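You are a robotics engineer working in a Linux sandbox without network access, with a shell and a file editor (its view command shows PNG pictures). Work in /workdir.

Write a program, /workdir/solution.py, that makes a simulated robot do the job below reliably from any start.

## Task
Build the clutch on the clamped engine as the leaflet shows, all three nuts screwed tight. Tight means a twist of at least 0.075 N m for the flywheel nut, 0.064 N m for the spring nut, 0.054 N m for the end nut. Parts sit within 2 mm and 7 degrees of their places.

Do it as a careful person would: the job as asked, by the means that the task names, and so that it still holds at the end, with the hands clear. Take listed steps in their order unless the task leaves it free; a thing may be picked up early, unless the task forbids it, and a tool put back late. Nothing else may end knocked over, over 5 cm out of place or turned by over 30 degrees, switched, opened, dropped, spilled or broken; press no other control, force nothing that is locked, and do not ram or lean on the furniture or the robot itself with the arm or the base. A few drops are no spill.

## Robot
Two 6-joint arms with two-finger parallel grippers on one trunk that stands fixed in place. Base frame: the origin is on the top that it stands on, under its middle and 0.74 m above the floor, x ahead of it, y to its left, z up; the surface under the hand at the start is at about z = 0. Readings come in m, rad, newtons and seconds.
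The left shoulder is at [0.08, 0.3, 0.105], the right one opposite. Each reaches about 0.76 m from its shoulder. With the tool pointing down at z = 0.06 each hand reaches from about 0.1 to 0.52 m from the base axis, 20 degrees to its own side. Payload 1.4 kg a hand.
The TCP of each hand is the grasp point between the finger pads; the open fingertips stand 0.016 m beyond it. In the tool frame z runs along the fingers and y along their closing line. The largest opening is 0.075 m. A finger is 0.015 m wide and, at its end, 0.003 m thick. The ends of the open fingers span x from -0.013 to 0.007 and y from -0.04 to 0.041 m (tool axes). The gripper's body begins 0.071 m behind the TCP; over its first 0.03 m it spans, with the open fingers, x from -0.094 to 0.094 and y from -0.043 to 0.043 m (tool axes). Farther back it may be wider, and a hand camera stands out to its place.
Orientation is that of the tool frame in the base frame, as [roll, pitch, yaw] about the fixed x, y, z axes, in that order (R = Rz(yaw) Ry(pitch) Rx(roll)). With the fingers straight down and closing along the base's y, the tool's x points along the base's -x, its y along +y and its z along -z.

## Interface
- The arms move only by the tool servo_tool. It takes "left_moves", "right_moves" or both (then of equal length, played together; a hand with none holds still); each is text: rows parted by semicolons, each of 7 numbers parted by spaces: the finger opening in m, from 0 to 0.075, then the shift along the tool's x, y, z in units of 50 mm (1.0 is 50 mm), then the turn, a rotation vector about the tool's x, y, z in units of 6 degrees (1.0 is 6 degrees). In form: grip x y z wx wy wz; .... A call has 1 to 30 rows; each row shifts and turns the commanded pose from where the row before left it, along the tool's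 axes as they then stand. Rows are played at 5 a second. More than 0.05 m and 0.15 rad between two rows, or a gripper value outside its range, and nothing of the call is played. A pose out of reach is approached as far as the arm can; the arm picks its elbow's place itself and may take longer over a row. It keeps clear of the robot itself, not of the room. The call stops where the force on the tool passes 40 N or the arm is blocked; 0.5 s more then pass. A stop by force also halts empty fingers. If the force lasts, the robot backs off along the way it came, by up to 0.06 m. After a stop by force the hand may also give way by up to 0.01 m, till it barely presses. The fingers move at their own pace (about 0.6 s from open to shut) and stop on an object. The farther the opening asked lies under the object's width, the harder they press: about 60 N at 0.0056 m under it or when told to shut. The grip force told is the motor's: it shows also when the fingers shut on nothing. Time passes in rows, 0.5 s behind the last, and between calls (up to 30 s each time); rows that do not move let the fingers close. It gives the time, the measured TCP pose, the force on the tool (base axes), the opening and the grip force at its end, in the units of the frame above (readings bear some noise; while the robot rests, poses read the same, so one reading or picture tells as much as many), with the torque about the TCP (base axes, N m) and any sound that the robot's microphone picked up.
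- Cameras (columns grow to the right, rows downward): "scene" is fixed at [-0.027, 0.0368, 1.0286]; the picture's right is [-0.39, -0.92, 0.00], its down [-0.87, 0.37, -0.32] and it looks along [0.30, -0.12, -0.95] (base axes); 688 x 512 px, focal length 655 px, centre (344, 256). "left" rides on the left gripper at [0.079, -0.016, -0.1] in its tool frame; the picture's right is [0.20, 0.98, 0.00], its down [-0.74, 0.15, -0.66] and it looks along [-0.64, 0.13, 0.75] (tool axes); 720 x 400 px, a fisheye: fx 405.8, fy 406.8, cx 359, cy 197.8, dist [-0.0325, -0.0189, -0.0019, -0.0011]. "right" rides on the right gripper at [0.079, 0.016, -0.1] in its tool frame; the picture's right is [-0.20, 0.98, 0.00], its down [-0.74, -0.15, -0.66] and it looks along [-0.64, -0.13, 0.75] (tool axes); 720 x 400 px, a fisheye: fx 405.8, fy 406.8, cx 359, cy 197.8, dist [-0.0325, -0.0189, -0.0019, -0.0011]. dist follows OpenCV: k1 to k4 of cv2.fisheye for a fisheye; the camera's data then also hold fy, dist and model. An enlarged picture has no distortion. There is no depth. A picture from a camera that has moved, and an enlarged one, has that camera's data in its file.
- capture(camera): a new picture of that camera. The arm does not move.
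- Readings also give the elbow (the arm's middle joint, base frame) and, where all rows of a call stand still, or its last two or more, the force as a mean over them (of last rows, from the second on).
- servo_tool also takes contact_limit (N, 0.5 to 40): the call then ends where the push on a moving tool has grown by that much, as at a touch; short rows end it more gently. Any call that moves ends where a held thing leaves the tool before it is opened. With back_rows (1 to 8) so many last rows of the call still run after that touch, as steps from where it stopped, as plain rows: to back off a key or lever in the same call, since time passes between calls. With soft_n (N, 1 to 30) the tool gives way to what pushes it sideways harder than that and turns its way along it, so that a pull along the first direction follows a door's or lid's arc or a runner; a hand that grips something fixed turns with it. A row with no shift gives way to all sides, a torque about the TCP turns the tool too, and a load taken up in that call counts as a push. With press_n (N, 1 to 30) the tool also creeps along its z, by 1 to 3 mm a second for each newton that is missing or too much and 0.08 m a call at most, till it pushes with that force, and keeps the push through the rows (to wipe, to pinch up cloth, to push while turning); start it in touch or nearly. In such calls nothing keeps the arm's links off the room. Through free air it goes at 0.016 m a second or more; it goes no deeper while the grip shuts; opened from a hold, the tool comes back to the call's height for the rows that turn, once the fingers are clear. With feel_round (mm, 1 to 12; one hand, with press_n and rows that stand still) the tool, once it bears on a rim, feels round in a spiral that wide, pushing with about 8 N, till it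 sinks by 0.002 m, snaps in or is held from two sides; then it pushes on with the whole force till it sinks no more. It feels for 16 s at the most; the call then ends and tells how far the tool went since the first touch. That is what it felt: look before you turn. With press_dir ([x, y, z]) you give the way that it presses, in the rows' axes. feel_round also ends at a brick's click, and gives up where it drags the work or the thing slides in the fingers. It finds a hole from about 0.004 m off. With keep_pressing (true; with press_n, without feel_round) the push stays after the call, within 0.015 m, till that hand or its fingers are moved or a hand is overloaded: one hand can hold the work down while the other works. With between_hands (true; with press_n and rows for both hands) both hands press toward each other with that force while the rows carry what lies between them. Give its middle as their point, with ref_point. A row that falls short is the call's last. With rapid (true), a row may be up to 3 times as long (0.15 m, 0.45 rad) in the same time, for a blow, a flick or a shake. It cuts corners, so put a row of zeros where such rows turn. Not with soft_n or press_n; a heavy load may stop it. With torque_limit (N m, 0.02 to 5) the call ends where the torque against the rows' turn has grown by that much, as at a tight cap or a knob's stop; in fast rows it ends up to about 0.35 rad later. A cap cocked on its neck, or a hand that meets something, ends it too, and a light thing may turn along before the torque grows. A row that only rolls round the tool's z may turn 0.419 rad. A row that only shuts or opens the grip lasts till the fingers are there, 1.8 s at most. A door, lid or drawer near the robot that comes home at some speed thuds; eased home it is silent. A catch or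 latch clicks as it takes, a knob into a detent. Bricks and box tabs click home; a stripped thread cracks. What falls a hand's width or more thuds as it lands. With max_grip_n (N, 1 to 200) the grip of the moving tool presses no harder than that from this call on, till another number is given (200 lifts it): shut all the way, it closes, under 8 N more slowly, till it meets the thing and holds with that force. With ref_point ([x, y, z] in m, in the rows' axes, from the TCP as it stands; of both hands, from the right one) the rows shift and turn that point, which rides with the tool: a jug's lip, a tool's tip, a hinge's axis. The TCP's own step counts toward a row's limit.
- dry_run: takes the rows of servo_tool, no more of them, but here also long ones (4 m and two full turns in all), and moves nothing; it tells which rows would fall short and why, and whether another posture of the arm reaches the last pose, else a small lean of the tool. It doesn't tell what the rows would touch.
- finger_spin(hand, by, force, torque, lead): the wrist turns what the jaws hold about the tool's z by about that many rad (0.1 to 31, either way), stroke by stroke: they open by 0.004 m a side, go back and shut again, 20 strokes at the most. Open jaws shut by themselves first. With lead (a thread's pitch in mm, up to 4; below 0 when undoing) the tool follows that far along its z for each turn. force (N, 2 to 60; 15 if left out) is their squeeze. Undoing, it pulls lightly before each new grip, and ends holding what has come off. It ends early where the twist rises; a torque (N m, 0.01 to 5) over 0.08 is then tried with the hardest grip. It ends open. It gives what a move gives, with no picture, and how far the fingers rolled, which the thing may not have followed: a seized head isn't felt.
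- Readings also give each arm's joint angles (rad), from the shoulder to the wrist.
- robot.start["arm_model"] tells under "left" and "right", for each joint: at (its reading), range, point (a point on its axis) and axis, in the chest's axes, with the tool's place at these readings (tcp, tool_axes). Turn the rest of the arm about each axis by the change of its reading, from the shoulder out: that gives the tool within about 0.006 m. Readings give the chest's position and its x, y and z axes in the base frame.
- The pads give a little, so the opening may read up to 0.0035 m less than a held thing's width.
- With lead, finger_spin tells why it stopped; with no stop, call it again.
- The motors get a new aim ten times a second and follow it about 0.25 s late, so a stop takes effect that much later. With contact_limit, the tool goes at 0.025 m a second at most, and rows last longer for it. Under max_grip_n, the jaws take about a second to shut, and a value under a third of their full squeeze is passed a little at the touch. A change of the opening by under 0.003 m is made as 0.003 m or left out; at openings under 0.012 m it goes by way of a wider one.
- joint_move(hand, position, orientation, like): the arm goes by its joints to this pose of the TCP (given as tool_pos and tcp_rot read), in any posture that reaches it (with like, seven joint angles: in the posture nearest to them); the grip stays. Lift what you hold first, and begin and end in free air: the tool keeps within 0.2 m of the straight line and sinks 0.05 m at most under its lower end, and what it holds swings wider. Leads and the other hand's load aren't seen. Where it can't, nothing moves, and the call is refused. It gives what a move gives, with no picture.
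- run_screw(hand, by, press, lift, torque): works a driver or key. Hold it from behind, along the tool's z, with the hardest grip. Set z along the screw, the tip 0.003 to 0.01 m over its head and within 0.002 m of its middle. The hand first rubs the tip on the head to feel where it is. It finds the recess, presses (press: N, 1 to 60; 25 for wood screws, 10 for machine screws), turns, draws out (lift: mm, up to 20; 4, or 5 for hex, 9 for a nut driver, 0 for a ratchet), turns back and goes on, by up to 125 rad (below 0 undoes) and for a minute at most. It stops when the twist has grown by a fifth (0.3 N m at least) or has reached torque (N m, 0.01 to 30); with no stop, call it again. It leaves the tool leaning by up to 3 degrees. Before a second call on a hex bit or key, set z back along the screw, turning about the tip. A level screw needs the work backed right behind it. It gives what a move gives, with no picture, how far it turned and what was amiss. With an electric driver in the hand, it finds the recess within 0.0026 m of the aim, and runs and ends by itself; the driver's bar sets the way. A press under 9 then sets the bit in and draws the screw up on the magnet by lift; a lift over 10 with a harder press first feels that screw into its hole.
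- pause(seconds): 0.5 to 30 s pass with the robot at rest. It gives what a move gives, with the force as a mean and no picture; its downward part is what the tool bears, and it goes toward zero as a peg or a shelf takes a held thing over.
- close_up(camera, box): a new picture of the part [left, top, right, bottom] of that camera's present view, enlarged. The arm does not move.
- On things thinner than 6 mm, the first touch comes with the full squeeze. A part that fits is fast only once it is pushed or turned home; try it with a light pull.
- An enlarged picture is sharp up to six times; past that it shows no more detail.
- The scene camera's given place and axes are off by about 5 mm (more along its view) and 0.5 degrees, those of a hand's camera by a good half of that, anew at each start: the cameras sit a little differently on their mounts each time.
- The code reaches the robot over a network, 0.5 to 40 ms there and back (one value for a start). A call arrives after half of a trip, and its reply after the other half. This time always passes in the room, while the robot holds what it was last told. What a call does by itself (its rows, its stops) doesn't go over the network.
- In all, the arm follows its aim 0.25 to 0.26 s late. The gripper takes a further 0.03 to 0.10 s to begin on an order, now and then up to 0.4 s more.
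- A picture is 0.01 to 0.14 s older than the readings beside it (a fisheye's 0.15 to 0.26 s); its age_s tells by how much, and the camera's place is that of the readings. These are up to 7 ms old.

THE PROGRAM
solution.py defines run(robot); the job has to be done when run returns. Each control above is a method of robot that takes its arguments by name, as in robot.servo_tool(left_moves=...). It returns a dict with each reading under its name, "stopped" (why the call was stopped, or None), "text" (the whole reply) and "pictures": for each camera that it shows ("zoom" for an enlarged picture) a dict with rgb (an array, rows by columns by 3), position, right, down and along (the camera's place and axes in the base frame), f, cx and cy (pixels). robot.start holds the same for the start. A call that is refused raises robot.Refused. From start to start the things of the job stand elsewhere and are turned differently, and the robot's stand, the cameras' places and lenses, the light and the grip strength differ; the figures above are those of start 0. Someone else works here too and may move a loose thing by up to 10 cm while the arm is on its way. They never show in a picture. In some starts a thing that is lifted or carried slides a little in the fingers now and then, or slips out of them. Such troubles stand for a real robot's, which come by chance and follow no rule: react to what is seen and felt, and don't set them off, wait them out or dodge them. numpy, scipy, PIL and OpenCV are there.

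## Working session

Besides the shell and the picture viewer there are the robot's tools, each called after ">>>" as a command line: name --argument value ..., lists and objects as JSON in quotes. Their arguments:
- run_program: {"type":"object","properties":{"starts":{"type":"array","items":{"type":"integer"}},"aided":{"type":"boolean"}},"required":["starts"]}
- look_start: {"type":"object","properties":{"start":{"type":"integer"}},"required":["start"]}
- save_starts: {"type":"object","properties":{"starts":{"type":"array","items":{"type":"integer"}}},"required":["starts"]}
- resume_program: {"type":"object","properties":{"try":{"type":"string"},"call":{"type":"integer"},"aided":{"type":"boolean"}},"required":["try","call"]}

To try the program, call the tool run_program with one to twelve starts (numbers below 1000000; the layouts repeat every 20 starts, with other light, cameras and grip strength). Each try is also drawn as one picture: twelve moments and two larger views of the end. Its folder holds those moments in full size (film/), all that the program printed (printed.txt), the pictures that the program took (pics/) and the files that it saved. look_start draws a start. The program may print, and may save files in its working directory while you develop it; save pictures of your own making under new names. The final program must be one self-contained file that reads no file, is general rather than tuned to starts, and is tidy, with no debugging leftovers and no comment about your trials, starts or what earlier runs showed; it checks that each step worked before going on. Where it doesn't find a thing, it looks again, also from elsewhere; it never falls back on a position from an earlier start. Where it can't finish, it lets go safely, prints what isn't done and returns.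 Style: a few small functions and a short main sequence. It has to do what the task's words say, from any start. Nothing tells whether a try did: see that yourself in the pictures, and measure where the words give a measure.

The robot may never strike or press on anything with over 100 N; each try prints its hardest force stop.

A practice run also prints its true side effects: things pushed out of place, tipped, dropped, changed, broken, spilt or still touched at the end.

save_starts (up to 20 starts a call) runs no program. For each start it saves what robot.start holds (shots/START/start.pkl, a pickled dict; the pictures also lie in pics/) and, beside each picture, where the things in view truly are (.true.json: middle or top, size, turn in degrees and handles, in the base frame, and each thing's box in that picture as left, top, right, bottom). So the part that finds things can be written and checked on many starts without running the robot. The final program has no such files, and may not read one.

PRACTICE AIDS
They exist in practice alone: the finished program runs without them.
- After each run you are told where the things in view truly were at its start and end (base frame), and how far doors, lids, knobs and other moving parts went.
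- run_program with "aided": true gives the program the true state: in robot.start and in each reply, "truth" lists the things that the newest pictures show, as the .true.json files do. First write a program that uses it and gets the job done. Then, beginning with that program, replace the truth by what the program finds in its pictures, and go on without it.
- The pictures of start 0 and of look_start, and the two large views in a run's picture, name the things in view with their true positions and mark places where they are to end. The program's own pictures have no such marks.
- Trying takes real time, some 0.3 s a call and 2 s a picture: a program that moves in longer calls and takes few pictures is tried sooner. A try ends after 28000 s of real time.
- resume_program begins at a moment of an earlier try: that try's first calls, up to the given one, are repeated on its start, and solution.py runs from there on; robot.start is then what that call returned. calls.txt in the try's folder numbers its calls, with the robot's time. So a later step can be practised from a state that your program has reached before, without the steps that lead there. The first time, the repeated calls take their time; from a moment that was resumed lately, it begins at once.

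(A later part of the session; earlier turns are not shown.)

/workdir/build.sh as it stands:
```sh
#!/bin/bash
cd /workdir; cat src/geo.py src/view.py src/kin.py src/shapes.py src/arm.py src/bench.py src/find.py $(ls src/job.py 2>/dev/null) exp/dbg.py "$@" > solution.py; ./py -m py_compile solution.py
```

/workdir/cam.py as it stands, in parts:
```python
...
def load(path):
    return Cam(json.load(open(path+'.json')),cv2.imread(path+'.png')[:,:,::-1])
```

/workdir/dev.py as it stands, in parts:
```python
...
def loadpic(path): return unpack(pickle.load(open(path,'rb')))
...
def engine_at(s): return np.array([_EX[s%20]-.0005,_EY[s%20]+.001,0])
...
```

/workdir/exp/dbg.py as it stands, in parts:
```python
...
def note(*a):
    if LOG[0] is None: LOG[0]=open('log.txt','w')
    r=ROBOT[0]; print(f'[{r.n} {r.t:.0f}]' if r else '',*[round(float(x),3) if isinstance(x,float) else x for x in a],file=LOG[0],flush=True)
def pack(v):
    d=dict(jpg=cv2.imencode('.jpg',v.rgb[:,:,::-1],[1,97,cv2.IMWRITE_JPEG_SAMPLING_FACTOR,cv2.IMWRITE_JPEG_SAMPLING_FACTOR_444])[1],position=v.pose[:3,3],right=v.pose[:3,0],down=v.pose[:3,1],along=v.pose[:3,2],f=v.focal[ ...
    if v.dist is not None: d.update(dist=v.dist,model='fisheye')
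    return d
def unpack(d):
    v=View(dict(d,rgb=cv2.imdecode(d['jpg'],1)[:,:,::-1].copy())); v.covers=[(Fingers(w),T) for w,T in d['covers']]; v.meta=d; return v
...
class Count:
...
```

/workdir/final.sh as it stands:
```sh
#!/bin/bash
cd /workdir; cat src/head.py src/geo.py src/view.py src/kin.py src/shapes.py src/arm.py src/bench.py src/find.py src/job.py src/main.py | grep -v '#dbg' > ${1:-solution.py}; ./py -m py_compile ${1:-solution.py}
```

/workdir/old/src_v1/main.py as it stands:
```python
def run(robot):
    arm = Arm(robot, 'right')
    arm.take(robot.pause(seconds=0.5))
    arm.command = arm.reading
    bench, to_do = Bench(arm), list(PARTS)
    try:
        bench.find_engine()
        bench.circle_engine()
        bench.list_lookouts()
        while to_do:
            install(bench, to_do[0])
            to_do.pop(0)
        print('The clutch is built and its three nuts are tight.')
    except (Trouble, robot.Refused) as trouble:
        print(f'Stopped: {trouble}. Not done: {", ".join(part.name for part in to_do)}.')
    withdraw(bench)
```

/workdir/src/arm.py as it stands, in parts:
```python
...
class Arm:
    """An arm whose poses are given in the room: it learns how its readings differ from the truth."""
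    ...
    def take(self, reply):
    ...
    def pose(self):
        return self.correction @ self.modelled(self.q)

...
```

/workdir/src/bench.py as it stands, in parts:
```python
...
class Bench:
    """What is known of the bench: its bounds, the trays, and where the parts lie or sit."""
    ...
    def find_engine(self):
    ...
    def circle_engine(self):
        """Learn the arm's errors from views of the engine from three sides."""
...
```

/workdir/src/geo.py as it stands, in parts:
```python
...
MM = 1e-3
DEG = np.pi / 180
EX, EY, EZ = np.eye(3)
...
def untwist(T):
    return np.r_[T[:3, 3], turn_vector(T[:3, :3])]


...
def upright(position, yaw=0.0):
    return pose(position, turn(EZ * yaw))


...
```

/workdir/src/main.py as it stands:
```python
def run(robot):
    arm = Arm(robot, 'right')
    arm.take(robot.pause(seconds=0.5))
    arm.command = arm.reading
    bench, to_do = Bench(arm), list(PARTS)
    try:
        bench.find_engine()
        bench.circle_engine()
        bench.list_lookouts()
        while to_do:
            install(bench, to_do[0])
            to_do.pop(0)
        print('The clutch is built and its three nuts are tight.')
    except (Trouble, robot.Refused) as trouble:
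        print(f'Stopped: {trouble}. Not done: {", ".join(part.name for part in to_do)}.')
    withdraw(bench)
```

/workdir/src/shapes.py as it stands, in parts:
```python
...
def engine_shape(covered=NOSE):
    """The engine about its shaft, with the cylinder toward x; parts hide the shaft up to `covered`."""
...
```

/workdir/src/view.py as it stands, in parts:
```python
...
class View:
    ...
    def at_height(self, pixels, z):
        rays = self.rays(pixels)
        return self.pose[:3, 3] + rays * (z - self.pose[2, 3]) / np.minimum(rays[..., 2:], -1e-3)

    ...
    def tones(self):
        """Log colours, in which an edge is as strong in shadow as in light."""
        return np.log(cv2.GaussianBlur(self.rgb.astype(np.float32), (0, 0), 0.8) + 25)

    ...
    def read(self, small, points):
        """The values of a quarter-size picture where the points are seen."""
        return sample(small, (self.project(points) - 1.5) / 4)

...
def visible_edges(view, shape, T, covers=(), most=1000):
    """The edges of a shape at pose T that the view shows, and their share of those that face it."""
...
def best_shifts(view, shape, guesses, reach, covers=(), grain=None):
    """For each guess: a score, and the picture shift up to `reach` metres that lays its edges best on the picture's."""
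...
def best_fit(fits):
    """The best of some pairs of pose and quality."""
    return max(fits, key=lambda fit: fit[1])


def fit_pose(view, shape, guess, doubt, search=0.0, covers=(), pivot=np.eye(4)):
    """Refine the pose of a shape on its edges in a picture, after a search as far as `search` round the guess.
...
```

>>> run_program --starts '[746,767,790,812,833,855,877]'

```text
start 746: the program ran to its end; ended at 1627 s after 853 calls; force stops 0; side effects: none; picture: runs/057_start746/film.png
truly, at the start (base frame, m): brass collet middle [0.28, 0.001, 0.021], turned -39.0 degrees; blue flywheel middle [0.167, -0.229, 0.008], turned 93.0 degrees; pressure plate middle [0.303, -0.046, 0.019], turned 36.0 degrees; clutch spring middle [0.359, -0.349, 0.005], turned 43.0 degrees; two-speed clutch bell middle [0.095, -0.031, 0.021], turned -110.0 degrees; large pinion middle [0.287, -0.356, 0.021], turned 136.0 degrees; small pinion middle [0.393, -0.003, 0.021], turned -174.0 degrees; flywheel nut middle [0.367, -0.453, 0.007], turned -128.0 degrees; spring nut middle [0.237, -0.356, 0.021], turned -89.0 degrees; end nut middle [0.325, 0.022, 0.022], turned -64.0 degrees; spring cup middle [0.377, 0.288, 0.015], turned -90.0 degrees; thick spring collar middle [0.377, 0.238, 0.016], turned -90.0 degrees; spring cup middle [0.329, 0.288, 0.015], turned -90.0 degrees; thin spring collar middle [0.329, 0.238, 0.013], turned -90.0 degrees; long coil spring middle [0.377, 0.188, 0.034], turned -20.0 degrees; short coil spring middle [0.329, 0.188, 0.032], turned 120.0 degrees
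truly, at the end (base frame, m): blue flywheel middle [0.285, -0.18, 0.094], turned 22.0 degrees; two-speed clutch bell middle [0.285, -0.18, 0.117], turned 118.0 degrees; large pinion middle [0.286, -0.18, 0.127], turned 178.0 degrees; small pinion middle [0.285, -0.18, 0.134], turned 178.0 degrees; end nut middle [0.285, -0.18, 0.144], turned -81.0 degrees; spring cup middle [0.377, 0.288, 0.015], turned -90.0 degrees; thick spring collar middle [0.377, 0.238, 0.016], turned -90.0 degrees; spring cup middle [0.329, 0.288, 0.015], turned -90.0 degrees; thin spring collar middle [0.329, 0.238, 0.013], turned -90.0 degrees; long coil spring middle [0.377, 0.188, 0.034], turned -20.0 degrees; short coil spring middle [0.329, 0.188, 0.032], turned 120.0 degrees; spring cup middle [0.281, 0.288, 0.015], turned -90.0 degrees; spring board middle [0.305, 0.238, 0.011], turned -90.0 degrees; thin spring collar middle [0.281, 0.238, 0.013], turned -90.0 degrees; short coil spring middle [0.281, 0.188, 0.032], turned 50.0 degrees; spring cup middle [0.233, 0.288, 0.015], turned -90.0 degrees
The clutch is built and its three nuts are tight.

start 767: the program ran to its end; ended at 1666 s after 917 calls; force stops 0; side effects: none; picture: runs/057_start767/film.png
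truly, at the start (base frame, m): brass collet middle [0.16, 0.067, 0.021], turned -61.0 degrees; blue flywheel middle [0.416, -0.092, 0.008], turned 131.0 degrees; pressure plate middle [0.164, 0.015, 0.019], turned 14.0 degrees; yellow clutch shoe middle [0.267, -0.272, 0.02], turned 27.0 degrees; clutch spring middle [0.428, 0.158, 0.005], turned 138.0 degrees; two-speed clutch bell middle [0.152, -0.109, 0.021], turned -124.0 degrees; large pinion middle [0.366, -0.285, 0.021], turned 127.0 degrees; small pinion middle [0.264, 0.023, 0.021], turned 164.0 degrees; flywheel nut middle [0.159, -0.25, 0.007], turned -132.0 degrees; spring nut middle [0.316, -0.279, 0.021], turned -98.0 degrees; end nut middle [0.21, 0.071, 0.022], turned -86.0 degrees; long coil spring middle [0.377, 0.288, 0.034], turned -20.0 degrees; short coil spring middle [0.329, 0.288, 0.032], turned 120.0 degrees; thick spring collar middle [0.377, 0.338, 0.016], turned -90.0 degrees; thin spring collar middle [0.329, 0.338, 0.013], turned -90.0 degrees; spring cup middle [0.377, 0.388, 0.015], turned -90.0 degrees
truly, at the end (base frame, m): blue flywheel middle [0.285, -0.08, 0.094], turned 149.0 degrees; clutch spring middle [0.285, -0.08, 0.107], turned 138.0 degrees; two-speed clutch bell middle [0.285, -0.08, 0.117], turned -135.0 degrees; large pinion middle [0.285, -0.08, 0.127], turned 165.0 degrees; small pinion middle [0.285, -0.08, 0.134], turned 165.0 degrees; end nut middle [0.285, -0.08, 0.144], turned -101.0 degrees; long coil spring middle [0.377, 0.288, 0.034], turned -20.0 degrees; short coil spring middle [0.329, 0.288, 0.032], turned 120.0 degrees; thick spring collar middle [0.377, 0.338, 0.016], turned -90.0 degrees; thin spring collar middle [0.329, 0.338, 0.013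], turned -90.0 degrees; spring cup middle [0.377, 0.388, 0.015], turned -90.0 degrees; short coil spring middle [0.281, 0.288, 0.032], turned 50.0 degrees; spring board middle [0.305, 0.338, 0.011], turned -90.0 degrees; spring cup middle [0.329, 0.388, 0.015], turned -90.0 degrees; thin spring collar middle [0.281, 0.338, 0.013], turned -90.0 degrees; spring cup middle [0.281, 0.388, 0.015], turned -90.0 degrees
The clutch is built and its three nuts are tight.

start 790: the program ran to its end; ended at 1713 s after 960 calls; force stops 0; side effects: none; picture: runs/057_start790/film.png
truly, at the start (base frame, m): brass collet middle [0.219, 0.137, 0.021], turned -61.0 degrees; blue flywheel middle [0.347, -0.349, 0.008], turned 121.0 degrees; pressure plate middle [0.222, 0.085, 0.019], turned 14.0 degrees; yellow clutch shoe middle [0.275, -0.193, 0.02], turned 46.0 degrees; clutch spring middle [0.433, -0.043, 0.005], turned 20.0 degrees; two-speed clutch bell middle [0.154, -0.095, 0.021], turned 73.0 degrees; large pinion middle [0.374, -0.174, 0.021], turned 146.0 degrees; small pinion middle [0.322, 0.092, 0.021], turned 164.0 degrees; flywheel nut middle [0.186, -0.23, 0.007], turned -168.0 degrees; spring nut middle [0.324, -0.184, 0.021], turned -79.0 degrees; end nut middle [0.269, 0.14, 0.022], turned -86.0 degrees; long coil spring middle [0.377, 0.288, 0.034], turned -20.0 degrees; short coil spring middle [0.329, 0.288, 0.032], turned 120.0 degrees; thick spring collar middle [0.377, 0.338, 0.016], turned -90.0 degrees; thin spring collar middle [0.329, 0.338, 0.013], turned -90.0 degrees; spring cup middle [0.377, 0.388, 0.015], turned -90.0 degrees
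truly, at the end (base frame, m): blue flywheel middle [0.286, -0.08, 0.094], turned -178.0 degrees; clutch spring middle [0.285, -0.08, 0.107], turned 20.0 degrees; two-speed clutch bell middle [0.285, -0.08, 0.117], turned -105.0 degrees; large pinion middle [0.285, -0.08, 0.127], turned -164.0 degrees; small pinion middle [0.285, -0.08, 0.134], turned 136.0 degrees; end nut middle [0.285, -0.08, 0.144], turned -102.0 degrees; long coil spring middle [0.377, 0.288, 0.034], turned -20.0 degrees; short coil spring middle [0.329, 0.288, 0.032], turned 120.0 degrees; thick spring collar middle [0.377, 0.338, 0.016], turned -90.0 degrees; thin spring collar middle [0.329, 0.338, 0.013], turned -90.0 degrees; spring cup middle [0.377, 0.388, 0.015], turned -90.0 degrees; short coil spring middle [0.281, 0.288, 0.032], turned 50.0 degrees; spring board middle [0.305, 0.338, 0.011], turned -90.0 degrees; spring cup middle [0.329, 0.388, 0.015], turned -90.0 degrees; thin spring collar middle [0.281, 0.338, 0.013], turned -90.0 degrees; spring cup middle [0.281, 0.388, 0.015], turned -90.0 degrees
Trying again: the two-speed clutch bell is not where it was.
The clutch is built and its three nuts are tight.

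start 812: the program ran to its end; ended at 1559 s after 828 calls; force stops 0; side effects: none; picture: runs/057_start812/film.png
truly, at the start (base frame, m): brass collet middle [0.24, -0.019, 0.021], turned -65.0 degrees; blue flywheel middle [0.188, -0.299, 0.008], turned -20.0 degrees; pressure plate middle [0.24, -0.071, 0.019], turned 10.0 degrees; yellow clutch shoe middle [0.271, -0.333, 0.02], turned 62.0 degrees; clutch spring middle [0.258, 0.042, 0.005], turned -159.0 degrees; two-speed clutch bell middle [0.304, 0.078, 0.021], turned -85.0 degrees; large pinion middle [0.361, -0.288, 0.021], turned 162.0 degrees; small pinion middle [0.34, -0.07, 0.021], turned 160.0 degrees; flywheel nut middle [0.255, -0.174, 0.015], turned -165.0 degrees; spring nut middle [0.316, -0.31, 0.021], turned -63.0 degrees; end nut middle [0.29, -0.018, 0.022], turned -90.0 degrees; spring cup middle [0.377, 0.288, 0.015], turned -90.0 degrees; thick spring collar middle [0.377, 0.238, 0.016], turned -90.0 degrees; spring cup middle [0.329, 0.288, 0.015], turned -90.0 degrees; thin spring collar middle [0.329, 0.238, 0.013], turned -90.0 degrees; long coil spring middle [0.377, 0.188, 0.034], turned -20.0 degrees
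truly, at the end (base frame, m): blue flywheel middle [0.285, -0.18, 0.094], turned 41.0 degrees; two-speed clutch bell middle [0.285, -0.18, 0.117], turned -107.0 degrees; large pinion middle [0.285, -0.18, 0.127], turned -167.0 degrees; small pinion middle [0.285, -0.18, 0.134], turned 133.0 degrees; end nut middle [0.285, -0.18, 0.144], turned -107.0 degrees; spring cup middle [0.377, 0.288, 0.015], turned -90.0 degrees; thick spring collar middle [0.377, 0.238, 0.016], turned -90.0 degrees; spring cup middle [0.329, 0.288, 0.015], turned -90.0 degrees; thin spring collar middle [0.329, 0.238, 0.013], turned -90.0 degrees; long coil spring middle [0.377, 0.188, 0.034], turned -20.0 degrees; spring cup middle [0.281, 0.288, 0.015], turned -90.0 degrees; short coil spring middle [0.329, 0.188, 0.032], turned 120.0 degrees; spring board middle [0.305, 0.238, 0.011], turned -90.0 degrees; thin spring collar middle [0.281, 0.238, 0.013], turned -90.0 degrees; short coil spring middle [0.281, 0.188, 0.032], turned 50.0 degrees; spring cup middle [0.233, 0.288, 0.015], turned -90.0 degrees
The clutch is built and its three nuts are tight.

start 833: the program ran to its end; ended at 1765 s after 935 calls; force stops 0; side effects: none; picture: runs/057_start833/film.png
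truly, at the start (base frame, m): brass collet middle [0.303, 0.084, 0.021], turned -90.0 degrees; blue flywheel middle [0.408, -0.404, 0.008], turned 88.0 degrees; pressure plate middle [0.281, 0.037, 0.019], turned -15.0 degrees; yellow clutch shoe middle [0.203, -0.276, 0.02], turned 25.0 degrees; clutch spring middle [0.099, -0.022, 0.005], turned 138.0 degrees; two-speed clutch bell middle [0.374, -0.076, 0.029], turned -2.0 degrees; large pinion middle [0.302, -0.294, 0.021], turned 124.0 degrees; small pinion middle [0.372, -0.005, 0.021], turned 135.0 degrees; flywheel nut middle [0.343, -0.206, 0.007], turned -92.0 degrees; spring nut middle [0.253, -0.285, 0.021], turned -101.0 degrees; end nut middle [0.348, 0.064, 0.022], turned -115.0 degrees; thin spring collar middle [0.379, 0.288, 0.013], turned -90.0 degrees; thick spring collar middle [0.427, 0.288, 0.016], turned -90.0 degrees; short coil spring middle [0.379, 0.238, 0.032], turned 120.0 degrees; long coil spring middle [0.427, 0.238, 0.034], turned -20.0 degrees; spring cup middle [0.379, 0.338, 0.015], turned -90.0 degrees
truly, at the end (base frame, m): brass collet middle [0.335, -0.13, 0.088], turned -119.0 degrees; blue flywheel middle [0.335, -0.13, 0.094], turned 135.0 degrees; two-speed clutch bell middle [0.335, -0.13, 0.117], turned -73.0 degrees; large pinion middle [0.336, -0.13, 0.127], turned 167.0 degrees; small pinion middle [0.335, -0.13, 0.134], turned 107.0 degrees; end nut middle [0.335, -0.13, 0.144], turned -142.0 degrees; thick spring collar middle [0.427, 0.288, 0.016], turned -90.0 degrees; thin spring collar middle [0.379, 0.288, 0.013], turned -90.0 degrees; short coil spring middle [0.379, 0.238, 0.032], turned 120.0 degrees; long coil spring middle [0.427, 0.238, 0.034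], turned -20.0 degrees; spring cup middle [0.379, 0.338, 0.015], turned -90.0 degrees; spring cup middle [0.427, 0.338, 0.015], turned -90.0 degrees; spring board middle [0.355, 0.288, 0.011], turned -90.0 degrees; thin spring collar middle [0.331, 0.288, 0.013], turned -90.0 degrees; short coil spring middle [0.331, 0.238, 0.032], turned 50.0 degrees; spring cup middle [0.331, 0.338, 0.015], turned -90.0 degrees
Trying again: the clutch spring is not where it was.
The clutch is built and its three nuts are tight.

start 855: the program ran to its end; ended at 1685 s after 902 calls; force stops 0; side effects: none; picture: runs/057_start855/film.png
truly, at the start (base frame, m): brass collet middle [0.251, 0.048, 0.021], turned -56.0 degrees; blue flywheel middle [0.229, -0.279, 0.008], turned -142.0 degrees; pressure plate middle [0.259, -0.003, 0.019], turned 19.0 degrees; yellow clutch shoe middle [0.323, -0.238, 0.02], turned 41.0 degrees; clutch spring middle [0.434, 0.056, 0.005], turned 147.0 degrees; two-speed clutch bell middle [0.373, 0.16, 0.021], turned -103.0 degrees; large pinion middle [0.422, -0.227, 0.021], turned 141.0 degrees; small pinion middle [0.357, 0.012, 0.021], turned 169.0 degrees; flywheel nut middle [0.342, -0.094, 0.015], turned -157.0 degrees; spring nut middle [0.373, -0.233, 0.021], turned -84.0 degrees; end nut middle [0.3, 0.056, 0.022], turned -81.0 degrees; thick spring collar middle [0.427, 0.288, 0.016], turned -90.0 degrees; thin spring collar middle [0.379, 0.288, 0.013], turned -90.0 degrees; short coil spring middle [0.379, 0.238, 0.032], turned 120.0 degrees; long coil spring middle [0.427, 0.238, 0.034], turned -20.0 degrees; spring cup middle [0.379, 0.338, 0.015], turned -90.0 degrees
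truly, at the end (base frame, m): blue flywheel middle [0.335, -0.13, 0.094], turned -165.0 degrees; clutch spring middle [0.335, -0.13, 0.107], turned 133.0 degrees; two-speed clutch bell middle [0.335, -0.13, 0.117], turned -119.0 degrees; large pinion middle [0.335, -0.13, 0.127], turned -179.0 degrees; small pinion middle [0.336, -0.13, 0.134], turned -179.0 degrees; end nut middle [0.335, -0.13, 0.144], turned -111.0 degrees; thick spring collar middle [0.427, 0.288, 0.016], turned -90.0 degrees; thin spring collar middle [0.379, 0.288, 0.013], turned -90.0 degrees; short coil spring middle [0.379, 0.238, 0.032], turned 120.0 degrees; long coil spring middle [0.427, 0.238, 0.034], turned -20.0 degrees; spring cup middle [0.379, 0.338, 0.015], turned -90.0 degrees; spring cup middle [0.427, 0.338, 0.015], turned -90.0 degrees; spring board middle [0.355, 0.288, 0.011], turned -90.0 degrees; thin spring collar middle [0.331, 0.288, 0.013], turned -90.0 degrees; short coil spring middle [0.331, 0.238, 0.032], turned 50.0 degrees; spring cup middle [0.331, 0.338, 0.015], turned -90.0 degrees
The clutch is built and its three nuts are tight.

start 877: the program ran to its end; ended at 31 s after 25 calls; force stops 0; side effects: none; picture: runs/057_start877/film.png
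truly, at the start (base frame, m): brass collet middle [0.212, 0.035, 0.021], turned -50.0 degrees; blue flywheel middle [0.393, -0.203, 0.008], turned -125.0 degrees; pressure plate middle [0.226, -0.015, 0.019], turned 25.0 degrees; yellow clutch shoe middle [0.157, -0.31, 0.02], turned 55.0 degrees; clutch spring middle [0.397, 0.032, 0.005], turned -121.0 degrees; two-speed clutch bell middle [0.305, 0.148, 0.021], turned 40.0 degrees; large pinion middle [0.251, -0.276, 0.021], turned 155.0 degrees; small pinion middle [0.322, 0.01, 0.021], turned 175.0 degrees; flywheel nut middle [0.274, -0.345, 0.016], turned 27.0 degrees; spring nut middle [0.204, -0.293, 0.021], turned -70.0 degrees; end nut middle [0.26, 0.048, 0.022], turned -75.0 degrees; thick spring collar middle [0.377, 0.288, 0.016], turned -90.0 degrees; long coil spring middle [0.377, 0.238, 0.034], turned -20.0 degrees; spring cup middle [0.377, 0.338, 0.015], turned -90.0 degrees; short coil spring middle [0.329, 0.238, 0.032], turned 120.0 degrees; thin spring collar middle [0.329, 0.288, 0.013], turned -90.0 degrees
truly, at the end (base frame, m): brass collet middle [0.212, 0.035, 0.021], turned -50.0 degrees; blue flywheel middle [0.393, -0.203, 0.008], turned -125.0 degrees; pressure plate middle [0.226, -0.015, 0.019], turned 25.0 degrees; yellow clutch shoe middle [0.157, -0.31, 0.02], turned 55.0 degrees; clutch spring middle [0.397, 0.032, 0.005], turned -121.0 degrees; two-speed clutch bell middle [0.305, 0.148, 0.021], turned 40.0 degrees; large pinion middle [0.251, -0.276, 0.021], turned 155.0 degrees; small pinion middle [0.322, 0.01, 0.021], turned 175.0 degrees; flywheel nut middle [0.274, -0.345, 0.016], turned 27.0 degrees; spring nut middle [0.204, -0.293, 0.021], turned -70.0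 degrees; end nut middle [0.26, 0.048, 0.022], turned -75.0 degrees; thick spring collar middle [0.377, 0.288, 0.016], turned -90.0 degrees; long coil spring middle [0.377, 0.238, 0.034], turned -20.0 degrees; spring cup middle [0.377, 0.338, 0.015], turned -90.0 degrees; short coil spring middle [0.329, 0.238, 0.032], turned 120.0 degrees; thin spring collar middle [0.329, 0.288, 0.013], turned -90.0 degrees
Stopped: the engine was not found. Not done: brass collet, blue flywheel, flywheel nut, pressure plate, yellow clutch shoe, clutch spring, spring nut, two-speed clutch bell, large pinion, small pinion, end nut.
```

```bash
cd /workdir; cat runs/057_start877/calls.txt | tr '\n' ';'; ls runs/057_start877/pics | grep png | tr '\n' ' '; cat mont.py; cat dev.py | head -60
```

```text
1 1.1 s pause;2 1.1 s close_up;3 2.7 s servo_tool;4 2.7 s dry_run;5 6.8 s servo_tool;6 6.8 s capture;7 6.9 s close_up;8 7.5 s dry_run;9 11.6 s servo_tool;10 11.6 s capture;11 11.6 s close_up;12 12.1 s dry_run;13 15.6 s servo_tool;14 15.7 s capture;15 15.7 s close_up;16 16.2 s dry_run;17 21.6 s servo_tool;18 21.6 s capture;19 21.6 s close_up;20 22.2 s dry_run;21 22.2 s dry_run;22 22.3 s dry_run;23 22.4 s dry_run;24 28.9 s servo_tool;25 30.8 s servo_tool;000_left.png 000_right.png 000_scene.png 002_zoom.png 007_right.png 008_zoom.png 011_right.png 012_zoom.png 016_right.png 017_zoom.png 021_right.png 022_zoom.png import sys,cv2,numpy as np
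def mont(files,out,cols=2,scale=1.0,label=True):
    ims=[]
    for f in files:
        im=cv2.imread(f) if isinstance(f,str) else f.copy()
        if scale!=1: im=cv2.resize(im,None,fx=scale,fy=scale,interpolation=cv2.INTER_AREA if scale<1 else cv2.INTER_CUBIC)
        if label and isinstance(f,str): cv2.putText(im,f.split('/')[-1][:-4],(3,14),0,0.5,(0,255,255),1)
        ims.append(im)
    h=max(i.shape[0] for i in ims); w=max(i.shape[1] for i in ims)
    ims=[cv2.copyMakeBorder(i,0,h-i.shape[0],0,w-i.shape[1],0) for i in ims]
    while len(ims)%cols: ims.append(np.zeros_like(ims[0]))
    cv2.imwrite(out,np.vstack([np.hstack(ims[i:i+cols]) for i in range(0,len(ims),cols)]))
if __name__=='__main__':
    mont(sys.argv[4:],sys.argv[1],int(sys.argv[2]),float(sys.argv[3]))
import pickle,glob,json,sys,time,os
for _f in ['src/geo','src/view','src/kin','src/shapes','src/arm','src/bench','src/find','src/job','exp/dbg']:
    if os.path.exists(f'/workdir/{_f}.py'): exec(compile(open(f'/workdir/{_f}.py').read(),f'/workdir/{_f}.py','exec'))
from mont import mont
def note(*a): 
    if VERB[0]: print(*[round(float(x),3) if isinstance(x,float) else x for x in a])
VERB=[True]
def keep(v,*a,**k): return v
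def loadpic(path): return unpack(pickle.load(open(path,'rb')))
def overlay(view,items,scale=1,covers=(),im=None):
    if im is None:
        im=(255*(view.rgb[:,:,::-1]/255.)**0.75).astype(np.uint8)
        if scale!=1: im=cv2.resize(im,None,fx=scale,fy=scale,interpolation=cv2.INTER_CUBIC)
    for k,(shape,T) in enumerate(items):
        P,t,_=visible_edges(view,shape,T,covers)
        for u in view.project(apply(T,P)):
            u=(u+0.5)*scale-0.5
            cv2.circle(im,tuple(int(round(x*16)) for x in u),14,[(0,255,255),(0,0,255),(255,0,255),(0,255,0)][k%4],-1,cv2.LINE_AA,4)
    return im
def start(s): return pickle.load(open(f'/workdir/shots/{s}/start.pkl','rb'))
def truth(s):
    d={}
    for c in ['scene','right','left']:
        for t in json.load(open(f'/workdir/shots/{s%20}/pics/000_{c}.true.json'))['things']: d[t['name']]=t
    return d
_EX={0:.3355,1:.3355,2:.3355,3:.2855,4:.3355,5:.2855,6:.2855,7:.2855,8:.3355,9:.3355,10:.2855,11:.3355,12:.2855,13:.3355,14:.3355,15:.3355,16:.3355,17:.2855,18:.2855,19:.2855}
_EY={0:-.131,1:-.131,2:-.131,3:-.181,4:-.131,5:-.081,6:-.181,7:-.081,8:-.081,9:-.231,10:-.081,11:-.131,12:-.181,13:-.131,14:-.131,15:-.131,16:-.181,17:-.131,18:-.081,19:-.081}
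def engine_at(s): return np.array([_EX[s%20]-.0005,_EY[s%20]+.001,0])
NAMED={p.name:p for p in PARTS}
def survey(path):
    path=sorted(glob.glob(f'/workdir/runs/{path}*'))[0]; d=pickle.load(open(path+'/survey.pkl','rb')); s=int(path.split('start')[-1])
    class R:
        start=d['start']
        def dry_run(**k): return {'text':''}
    A=Arm(R,'right'); A.__dict__.update(d['arm']); b=Bench(A); b.views=[unpack(v) for v in d['views']]
    return b,{p:np.array(d['truth'][p.name]['centre'])-engine_at(s) for p in PARTS if p.name in d['truth']},d['truth']
def pics(run):
    d=sorted(glob.glob(f'/workdir/runs/{run}*'))[0]; return {int(f[-7:-4]):f for f in sorted(glob.glob(d+'/pic[0-9]*.pkl'))}
def show(run,ids,out='v/a.png',size=360,cols=4,fit=True):
    F=pics(run); ims=[]
    for i in ids:
        v=loadpic(F[i]); m=v.meta; items=[]
        if fit and m.get('fit') is not None: items=[(NAMED[m['name']].shape,m['fit'])]
        im=overlay(v,items); im=cv2.resize(im,(size,size*im.shape[0]//im.shape[1]),interpolation=cv2.INTER_AREA)
        cv2.putText(im,f"{i} {m.get('name','')[-12:]} {m.get('what','')} {m.get('quality',0):.2f}",(3,14),0,0.5,(0,255,255),1); ims.append(im)
    mont(ims,out,cols)
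def at_calls(pairs,out='v/a.png',size=440,cols=3,fit=True):
    ims=[]
    for run,calls in pairs:
        for i,f in pics(run).items():
            m=pickle.load(open(f,'rb'))
            if m.get('call') in calls:
                v=unpack(m); im=overlay(v,[(NAMED[m['name']].shape,m['fit'])] if fit and m.get('fit') is not None else []); im=cv2.resize(im,(size,size*im.shape[0]//im.shape[1]),interpolation=cv2.INTER_AREA)
                cv2.putText(im,f"{run[-2:]} c{m['call']} #{i} {m.get('name','')[-12:]} {m.get('what','')} {m.get('quality',0):.2f}",(3,14),0,0.5,(0,255,255),1); ims.append(im)
    mont(ims,out,cols)
```

```bash
cd /workdir; P=runs/057_start877/pics; ./py - <<'E'
import cv2
from mont import mont
P='/workdir/runs/057_start877/pics/'
ims=[]
for n in ['007_right','008_zoom','011_right','012_zoom','016_right','017_zoom']:
    im=cv2.imread(P+n+'.png'); print(n,im.shape); h=330; im=cv2.resize(im,(im.shape[1]*h//im.shape[0],h),interpolation=cv2.INTER_AREA); cv2.putText(im,n,(3,14),0,0.5,(0,255,255),1); ims.append(im)
import numpy as np
rows=[np.hstack(ims[i:i+2]) for i in (0,2,4)]
cv2.imwrite('/workdir/v/a.png',np.vstack(rows))
E
cat $P/008_zoom.json | head -c 600
```

```text
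007_right (400, 720, 3)
008_zoom (720, 720, 3)
011_right (400, 720, 3)
012_zoom (720, 720, 3)
016_right (400, 720, 3)
017_zoom (720, 720, 3)
{"position": [0.143, -0.3155, 0.2671], "right": [-0.3946, 0.917, 0.0578], "down": [0.5317, 0.1766, 0.8283], "along": [0.7494, 0.3576, -0.5572], "f": 845.6, "cx": 108.1, "cy": 442.2, "age_s": 0.227}
```

View /workdir/v/a.png

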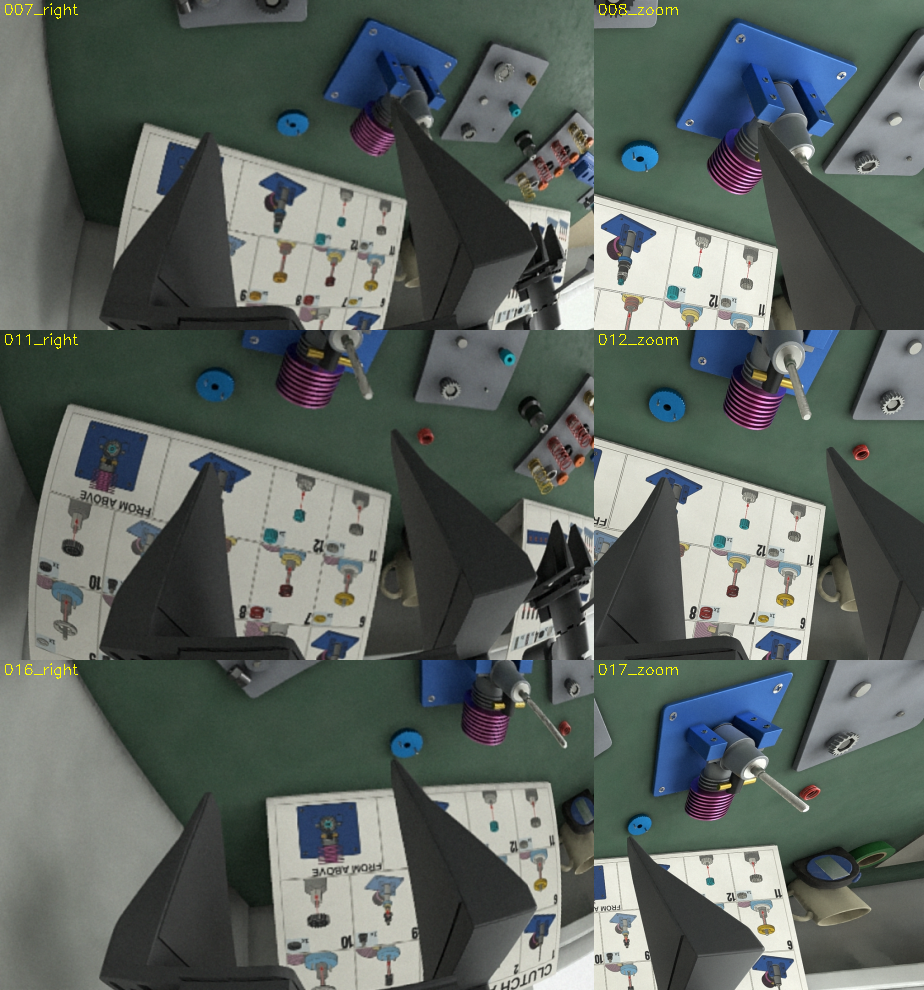

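```bash
cd /workdir; grep -n "def spot_engine" -A42 src/bench.py | cut -c1-250 | grep dbg; grep -n "def find_mount" -A16 src/arm.py | grep dbg | cut -c1-250; cat > exp/t4.py <<'E'
def run(robot):
    robot=Count(robot); arm=Arm(robot,'right'); arm.take(robot.pause(seconds=0.5)); arm.command=arm.reading
    b=Bench(arm); D=[]; look=arm.look; pic=arm.picture
    def picture(box=None):
        v=pic(box); D.append(dict(pack(v),box=box,arm={k:x for k,x in arm.__dict__.items() if k not in('robot','chain','lens','part','picture')})); return v
    arm.picture=picture
    try: b.find_engine(); note('FOUND'); b.circle_engine(); note('CIRCLED')
    except Trouble as t: note('FAILED',t)
    pickle.dump((robot.start,D),open('spot.pkl','wb'))
E
./build.sh exp/t4.py
```

```text
163-            note('spot engine', cylinder, [round(f[1], 2) for f in fits], quality, untwist(U) / U6); keep(close, 'engine')  #dbg
259-        note('mount', quality, untwist(inverse(self.mount) @ U @ self.mount) / U6)  #dbg
```

>>> resume_program --try "057_start877" --call 0 --aided true

```text
refused: call: 1 to 25 in that try
```

>>> resume_program --try "057_start877" --call 1 --aided true

```text
start 877: the program crashed; ended at 1 s after 0 calls; force stops 0; side effects: none; picture: runs/058_start877/film.png
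truly, at the start (base frame, m): brass collet middle [0.212, 0.035, 0.021], turned -50.0 degrees; blue flywheel middle [0.393, -0.203, 0.008], turned -125.0 degrees; pressure plate middle [0.226, -0.015, 0.019], turned 25.0 degrees; yellow clutch shoe middle [0.157, -0.31, 0.02], turned 55.0 degrees; clutch spring middle [0.397, 0.032, 0.005], turned -121.0 degrees; two-speed clutch bell middle [0.305, 0.148, 0.021], turned 40.0 degrees; large pinion middle [0.251, -0.276, 0.021], turned 155.0 degrees; small pinion middle [0.322, 0.01, 0.021], turned 175.0 degrees; flywheel nut middle [0.274, -0.345, 0.016], turned 27.0 degrees; spring nut middle [0.204, -0.293, 0.021], turned -70.0 degrees; end nut middle [0.26, 0.048, 0.022], turned -75.0 degrees; thick spring collar middle [0.377, 0.288, 0.016], turned -90.0 degrees; long coil spring middle [0.377, 0.238, 0.034], turned -20.0 degrees; spring cup middle [0.377, 0.338, 0.015], turned -90.0 degrees; short coil spring middle [0.329, 0.238, 0.032], turned 120.0 degrees; thin spring collar middle [0.329, 0.288, 0.013], turned -90.0 degrees
truly, at the end (base frame, m): brass collet middle [0.212, 0.035, 0.021], turned -50.0 degrees; blue flywheel middle [0.393, -0.203, 0.008], turned -125.0 degrees; pressure plate middle [0.226, -0.015, 0.019], turned 25.0 degrees; yellow clutch shoe middle [0.157, -0.31, 0.02], turned 55.0 degrees; clutch spring middle [0.397, 0.032, 0.005], turned -121.0 degrees; two-speed clutch bell middle [0.305, 0.148, 0.021], turned 40.0 degrees; large pinion middle [0.251, -0.276, 0.021], turned 155.0 degrees; small pinion middle [0.322, 0.01, 0.021], turned 175.0 degrees; flywheel nut middle [0.274, -0.345, 0.016], turned 27.0 degrees; spring nut middle [0.204, -0.293, 0.021], turned -70.0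 degrees; end nut middle [0.26, 0.048, 0.022], turned -75.0 degrees; thick spring collar middle [0.377, 0.288, 0.016], turned -90.0 degrees; long coil spring middle [0.377, 0.238, 0.034], turned -20.0 degrees; spring cup middle [0.377, 0.338, 0.015], turned -90.0 degrees; short coil spring middle [0.329, 0.238, 0.032], turned 120.0 degrees; thin spring collar middle [0.329, 0.288, 0.013], turned -90.0 degrees
Traceback (most recent call last):
  File "solution.py", line 2104, in run
    robot=Count(robot); arm=Arm(robot,'right'); arm.take(robot.pause(seconds=0.5)); arm.command=arm.reading
                            ~~~^^^^^^^^^^^^^^^
  File "solution.py", line 742, in __init__
    self.lens = View(robot.start['pictures'][side])
                     ~~~~~~~~~~~~~~~~~~~~~~~^^^^^^
KeyError: 'right'
```

```bash
cd /workdir; d=$(ls -d runs/* | tail -1); echo $d; cat $d/log.txt | cut -c1-220; cat $d/printed.txt | tail -5
```

```text
runs/058_start877
                            ~~~^^^^^^^^^^^^^^^
  File "solution.py", line 742, in __init__
    self.lens = View(robot.start['pictures'][side])
                     ~~~~~~~~~~~~~~~~~~~~~~~^^^^^^
KeyError: 'right'cat: runs/058_start877/log.txt: No such file or directory
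```

>>> run_program --starts '[877]' --aided true

```text
start 877: the program ran to its end; ended at 42 s after 32 calls; force stops 0; side effects: none; picture: runs/059_start877/film.png
truly, at the start (base frame, m): brass collet middle [0.212, 0.035, 0.021], turned -50.0 degrees; blue flywheel middle [0.393, -0.203, 0.008], turned -125.0 degrees; pressure plate middle [0.226, -0.015, 0.019], turned 25.0 degrees; yellow clutch shoe middle [0.157, -0.31, 0.02], turned 55.0 degrees; clutch spring middle [0.397, 0.032, 0.005], turned -121.0 degrees; two-speed clutch bell middle [0.305, 0.148, 0.021], turned 40.0 degrees; large pinion middle [0.251, -0.276, 0.021], turned 155.0 degrees; small pinion middle [0.322, 0.01, 0.021], turned 175.0 degrees; flywheel nut middle [0.274, -0.345, 0.016], turned 27.0 degrees; spring nut middle [0.204, -0.293, 0.021], turned -70.0 degrees; end nut middle [0.26, 0.048, 0.022], turned -75.0 degrees; thick spring collar middle [0.377, 0.288, 0.016], turned -90.0 degrees; long coil spring middle [0.377, 0.238, 0.034], turned -20.0 degrees; spring cup middle [0.377, 0.338, 0.015], turned -90.0 degrees; short coil spring middle [0.329, 0.238, 0.032], turned 120.0 degrees; thin spring collar middle [0.329, 0.288, 0.013], turned -90.0 degrees
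truly, at the end (base frame, m): brass collet middle [0.212, 0.035, 0.021], turned -50.0 degrees; blue flywheel middle [0.393, -0.203, 0.008], turned -125.0 degrees; pressure plate middle [0.226, -0.015, 0.019], turned 25.0 degrees; yellow clutch shoe middle [0.157, -0.31, 0.02], turned 55.0 degrees; clutch spring middle [0.397, 0.032, 0.005], turned -121.0 degrees; two-speed clutch bell middle [0.305, 0.148, 0.021], turned 40.0 degrees; large pinion middle [0.251, -0.276, 0.021], turned 155.0 degrees; small pinion middle [0.322, 0.01, 0.021], turned 175.0 degrees; flywheel nut middle [0.274, -0.345, 0.016], turned 27.0 degrees; spring nut middle [0.204, -0.293, 0.021], turned -70.0 degrees; end nut middle [0.26, 0.048, 0.022], turned -75.0 degrees; thick spring collar middle [0.377, 0.288, 0.016], turned -90.0 degrees; long coil spring middle [0.377, 0.238, 0.034], turned -20.0 degrees; spring cup middle [0.377, 0.338, 0.015], turned -90.0 degrees; short coil spring middle [0.329, 0.238, 0.032], turned 120.0 degrees; thin spring collar middle [0.329, 0.288, 0.013], turned -90.0 degrees
```

```bash
cd /workdir; ./final.sh; d=$(ls -d runs/* | tail -1); echo $d; cat $d/log.txt | cut -c1-220; cat $d/printed.txt | tail -5; echo; grep -hE "mount|spot engine" runs/05[06]_*/log.txt runs/04[58]_*/log.txt | grep "spot" | awk '{print}' | sed 's/.*spot engine//' | cut -c1-100 | head -40
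```

```text
runs/059_start877
[2 1] mount 0.855 [ 2.11  0.54 -3.28  0.01  0.03 -0.23]
[7 7] spot engine [ 0.37 -0.11  0.  ] [np.float64(0.44), np.float64(0.37), np.float64(0.27), np.float64(0.26)] 0.478 [ 297.84 -114.23  -10.     -1.06   -2.79    3.3 ]
[11 12] spot engine [ 0.36 -0.11  0.  ] [np.float64(0.51), np.float64(0.3), np.float64(0.5), np.float64(0.46)] 0.547 [ 289.68 -117.52    0.93   -0.41   -0.96   -5.97]
[15 16] spot engine [ 0.36 -0.12  0.  ] [np.float64(0.31), np.float64(0.42), np.float64(0.43), np.float64(0.36)] 0.456 [ 307.64 -103.9   -24.12   -1.03   -0.72  -33.74]
[16 16] spot engine [ 0.58 -0.31  0.  ] [np.float64(0.27), np.float64(0.32), np.float64(0.31), np.float64(0.23)] 0.33 [ 558.24 -391.42  -26.06    0.37    3.81   78.07]
[20 22] spot engine [ 0.36 -0.1   0.  ] [np.float64(0.63), np.float64(0.39), np.float64(0.39), np.float64(0.33)] 0.875 [ 286.8  -109.46    5.53    2.22   -2.21    1.42]
[20 22] FOUND
[23 27]   engine 0.91 [-1.57  0.16  2.84 -0.3   0.16 -0.28]
[26 31]   engine 0.86 [-2.57 -0.71  0.67 -0.11 -0.08 -0.22]
[29 37]   engine 0.88 [-1.2  -0.83 -0.17 -0.26 -0.12  0.37]
[32 42]   engine 0.94 [-1.51 -0.18  0.31 -0.03 -0.18  0.07]
[32 42] CIRCLED

 [ 0.43 -0.12  0.  ] [np.float64(0.36), np.float64(0.31), np.float64(0.39), np.float64(0.32)] 0.409 
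 [ 0.4  -0.14  0.  ] [np.float64(0.85), np.float64(0.85), np.float64(0.49), np.float64(0.4)] 0.849 [
 [ 0.34 -0.11  0.  ] [np.float64(0.92), np.float64(0.91), np.float64(0.43), np.float64(0.44)] 0.923 
 [ 0.41 -0.07  0.  ] [np.float64(0.32), np.float64(0.36), np.float64(0.42), np.float64(0.27)] 0.381 
 [ 0.41 -0.07  0.  ] [np.float64(0.49), np.float64(0.93), np.float64(0.43), np.float64(0.25)] 0.933 
 [ 0.4  -0.24  0.  ] [np.float64(0.89), np.float64(0.89), np.float64(0.47), np.float64(0.37)] 0.9 [ 
 [ 0.37 -0.13  0.  ] [np.float64(0.91), np.float64(0.28), np.float64(0.36), np.float64(0.25)] 0.915 
 [ 0.36 -0.17  0.  ] [np.float64(0.36), np.float64(0.42), np.float64(0.55), np.float64(0.27)] 0.892 
 [ 0.44 -0.11  0.  ] [np.float64(0.32), np.float64(0.25), np.float64(0.26), np.float64(0.28)] 0.347 
 [ 0.71 -0.41  0.  ] [np.float64(0.27), np.float64(0.28), np.float64(0.31), np.float64(0.35)] 0.384 
 [ 0.42 -0.11  0.  ] [np.float64(0.36), np.float64(0.46), np.float64(0.33), np.float64(0.31)] 0.456 
 [ 0.64 -0.42  0.  ] [np.float64(0.24), np.float64(0.28), np.float64(0.24), np.float64(0.38)] 0.387 
 [ 0.43 -0.12  0.  ] [np.float64(0.37), np.float64(0.28), np.float64(0.29), np.float64(0.29)] 0.42 [
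 [ 0.7  -0.43  0.  ] [np.float64(0.33), np.float64(0.22), np.float64(0.2), np.float64(0.2)] 0.354 [ 
 [ 0.41 -0.11  0.  ] [np.float64(0.69), np.float64(0.44), np.float64(0.34), np.float64(0.43)] 0.824 
 [ 0.44 -0.09  0.  ] [np.float64(0.24), np.float64(0.19), np.float64(0.15), np.float64(0.33)] 0.344 
 [ 0.41 -0.12  0.  ] [np.float64(0.48), np.float64(0.3), np.float64(0.44), np.float64(0.38)] 0.878 [
 [ 0.43 -0.13  0.  ] [np.float64(0.37), np.float64(0.33), np.float64(0.37), np.float64(0.28)] 0.39 [
 [ 0.4  -0.14  0.  ] [np.float64(0.86), np.float64(0.86), np.float64(0.34), np.float64(0.42)] 0.856 
 [ 0.37 -0.13  0.  ] [np.float64(0.92), np.float64(0.92), np.float64(0.37), np.float64(0.43)] 0.919 
 [ 0.32 -0.09  0.  ] [np.float64(0.91), np.float64(0.91), np.float64(0.46), np.float64(0.5)] 0.911 [
 [ 0.41 -0.07  0.  ] [np.float64(0.44), np.float64(0.33), np.float64(0.41), np.float64(0.23)] 0.42 [
 [ 0.38 -0.09  0.  ] [np.float64(0.92), np.float64(0.41), np.float64(0.56), np.float64(0.27)] 0.928 
 [ 0.41 -0.23  0.  ] [np.float64(0.85), np.float64(0.56), np.float64(0.5), np.float64(0.43)] 0.851 [
 [ 0.37 -0.14  0.  ] [np.float64(0.92), np.float64(0.27), np.float64(0.45), np.float64(0.41)] 0.925 
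 [ 0.42 -0.13  0.  ] [np.float64(0.44), np.float64(0.63), np.float64(0.36), np.float64(0.46)] 0.884 
 [ 0.38 -0.13  0.  ] [np.float64(0.91), np.float64(0.91), np.float64(0.33), np.float64(0.31)] 0.912 
 [ 0.33 -0.12  0.  ] [np.float64(0.88), np.float64(0.88), np.float64(0.27), np.float64(0.44)] 0.881 
 [ 0.33 -0.07  0.  ] [np.float64(0.88), np.float64(0.89), np.float64(0.51), np.float64(0.52)] 0.884 
 [ 0.4  -0.08  0.  ] [np.float64(0.9), np.float64(0.35), np.float64(0.36), np.float64(0.29)] 0.893 [
 [ 0.4  -0.24  0.  ] [np.float64(0.95), np.float64(0.73), np.float64(0.59), np.float64(0.38)] 0.954 
 [ 0.37 -0.14  0.  ] [np.float64(0.55), np.float64(0.26), np.float64(0.3), np.float64(0.29)] 0.574 [
 [ 0.38 -0.15  0.  ] [np.float64(0.91), np.float64(0.65), np.float64(0.68), np.float64(0.47)] 0.911 
 [ 0.36 -0.18  0.  ] [np.float64(0.34), np.float64(0.36), np.float64(0.64), np.float64(0.89)] 0.905 
 [ 0.44 -0.11  0.  ] [np.float64(0.3), np.float64(0.28), np.float64(0.27), np.float64(0.3)] 0.303 [3
 [ 0.42 -0.11  0.  ] [np.float64(0.38), np.float64(0.41), np.float64(0.3), np.float64(0.34)] 0.408 [
 [ 0.44 -0.12  0.  ] [np.float64(0.38), np.float64(0.35), np.float64(0.35), np.float64(0.27)] 0.411 
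 [ 0.41 -0.1   0.  ] [np.float64(0.69), np.float64(0.4), np.float64(0.31), np.float64(0.3)] 0.878 [ 
 [ 0.41 -0.12  0.  ] [np.float64(0.35), np.float64(0.92), np.float64(0.41), np.float64(0.38)] 0.912 
 [ 0.41 -0.19  0.  ] [np.float64(0.88), np.float64(0.88), np.float64(0.38), np.float64(0.46)] 0.879 
```

```bash
cd /workdir; cat > /tmp/c.py <<'E'
import sys; sys.path.insert(0,'/workdir')
from dev import *
S=[]
for d in sorted(glob.glob('/workdir/runs/0[3-5]*_start*')):
    for f in sorted(glob.glob(d+'/pic00[1-8].pkl')):
        m=pickle.load(open(f,'rb'))
        if m.get('what')=='engine' and m.get('call',99)<30 and m['position'][2]>0.2 and m['position'][1]<0.05:
            v=unpack(m); s=int(d.split('start')[-1]); E=engine_at(s)
            r,g,b=np.moveaxis(v.tones(),-1,0)
            mag=cv2.morphologyEx(np.uint8(np.minimum(r,b)>g+0.25),cv2.MORPH_OPEN,np.ones((9,9)))
            n,_,bx,mid=cv2.connectedComponentsWithStats(mag)
            if n<2: continue
            c=v.at_height(mid[1+bx[1:,4].argmax()],0.045)*[1,1,0]
            if np.linalg.norm(c-E-[0.056,0,0])>0.08 or np.linalg.norm(v.at_height(np.array([360,360.]),0.05)[:2]-c[:2])>0.12: continue
            S.append((s,f,c,visible_edges(v,engine_shape(),pose(E))[2]))
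seen=set(); T=[]
for x in S:
    k=(x[0],x[1][-7:])
    if k not in seen: seen.add(k); T.append(x)
pickle.dump(T,open('/workdir/exp/spotset.pkl','wb')); print(len(S),len(T),np.percentile([x[3] for x in T],[5,25,50,75]))
E
./py /tmp/c.py; cat > exp/spot.py <<'E'
import sys; sys.path.insert(0,'/workdir')
from dev import *
from multiprocessing import Pool
cv2.setNumThreads(1)
def old(close,cylinder):
    guesses=[upright(cylinder,yaw)@pose(-56*MM*EX) for yaw in np.arange(0,360,10)*DEG]
    order=np.argsort([-score for score,_ in best_shifts(close,engine_shape(),guesses,0.03)])
    doubt,pivot=np.r_[[0.01]*3,[0.05]*3],pose(0.04*EZ)
    fits=[fit_pose(close,engine_shape(),guesses[i],doubt,0.03,pivot=pivot) for i in order[:4]]
    return best_fit(fit_pose(close,engine_shape(),U,doubt,pivot=pivot) for U,_ in fits)
exec(open('/workdir/exp/spot_new.py').read())
def one(x):
    s,f,c,share=x; v=loadpic(f); t=time.process_time(); U,q=globals()[sys.argv[1]](v,c)
    return s,f[14:],share,q,untwist(pose(-engine_at(s))@U)/U6,time.process_time()-t
if __name__=='__main__':
    R=Pool(2).map(one,pickle.load(open('/workdir/exp/spotset.pkl','rb')))
    q=np.array([r[3] for r in R]); e=np.array([r[4] for r in R]); ok=q>0.65
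    print(sys.argv[1],'ok',ok.sum(),'of',len(R),'q>.78',(q>0.78).sum(),'time',np.mean([r[5] for r in R]).round(1),'err sd',e[q>0.78].std(0),'max',np.abs(e[ok]).max(0))
    if len(sys.argv)>2:
        for r in R:
            if r[3]<0.78: print(r[1],round(r[2],2),round(r[3],2),r[4].round(0))
E
touch exp/spot_new.py; time ./py exp/spot.py old
```

```text
89 78 [0.56 0.79 0.87 0.93]
old ok 53 of 78 q>.78 53 time 0.5 err sd [8.89 8.48 5.95 1.31 2.46 2.18] max [24.01 31.13 14.89  3.37  5.14  4.43]
real	0m19.481s
user	0m37.613s
sys	0m0.175s
```

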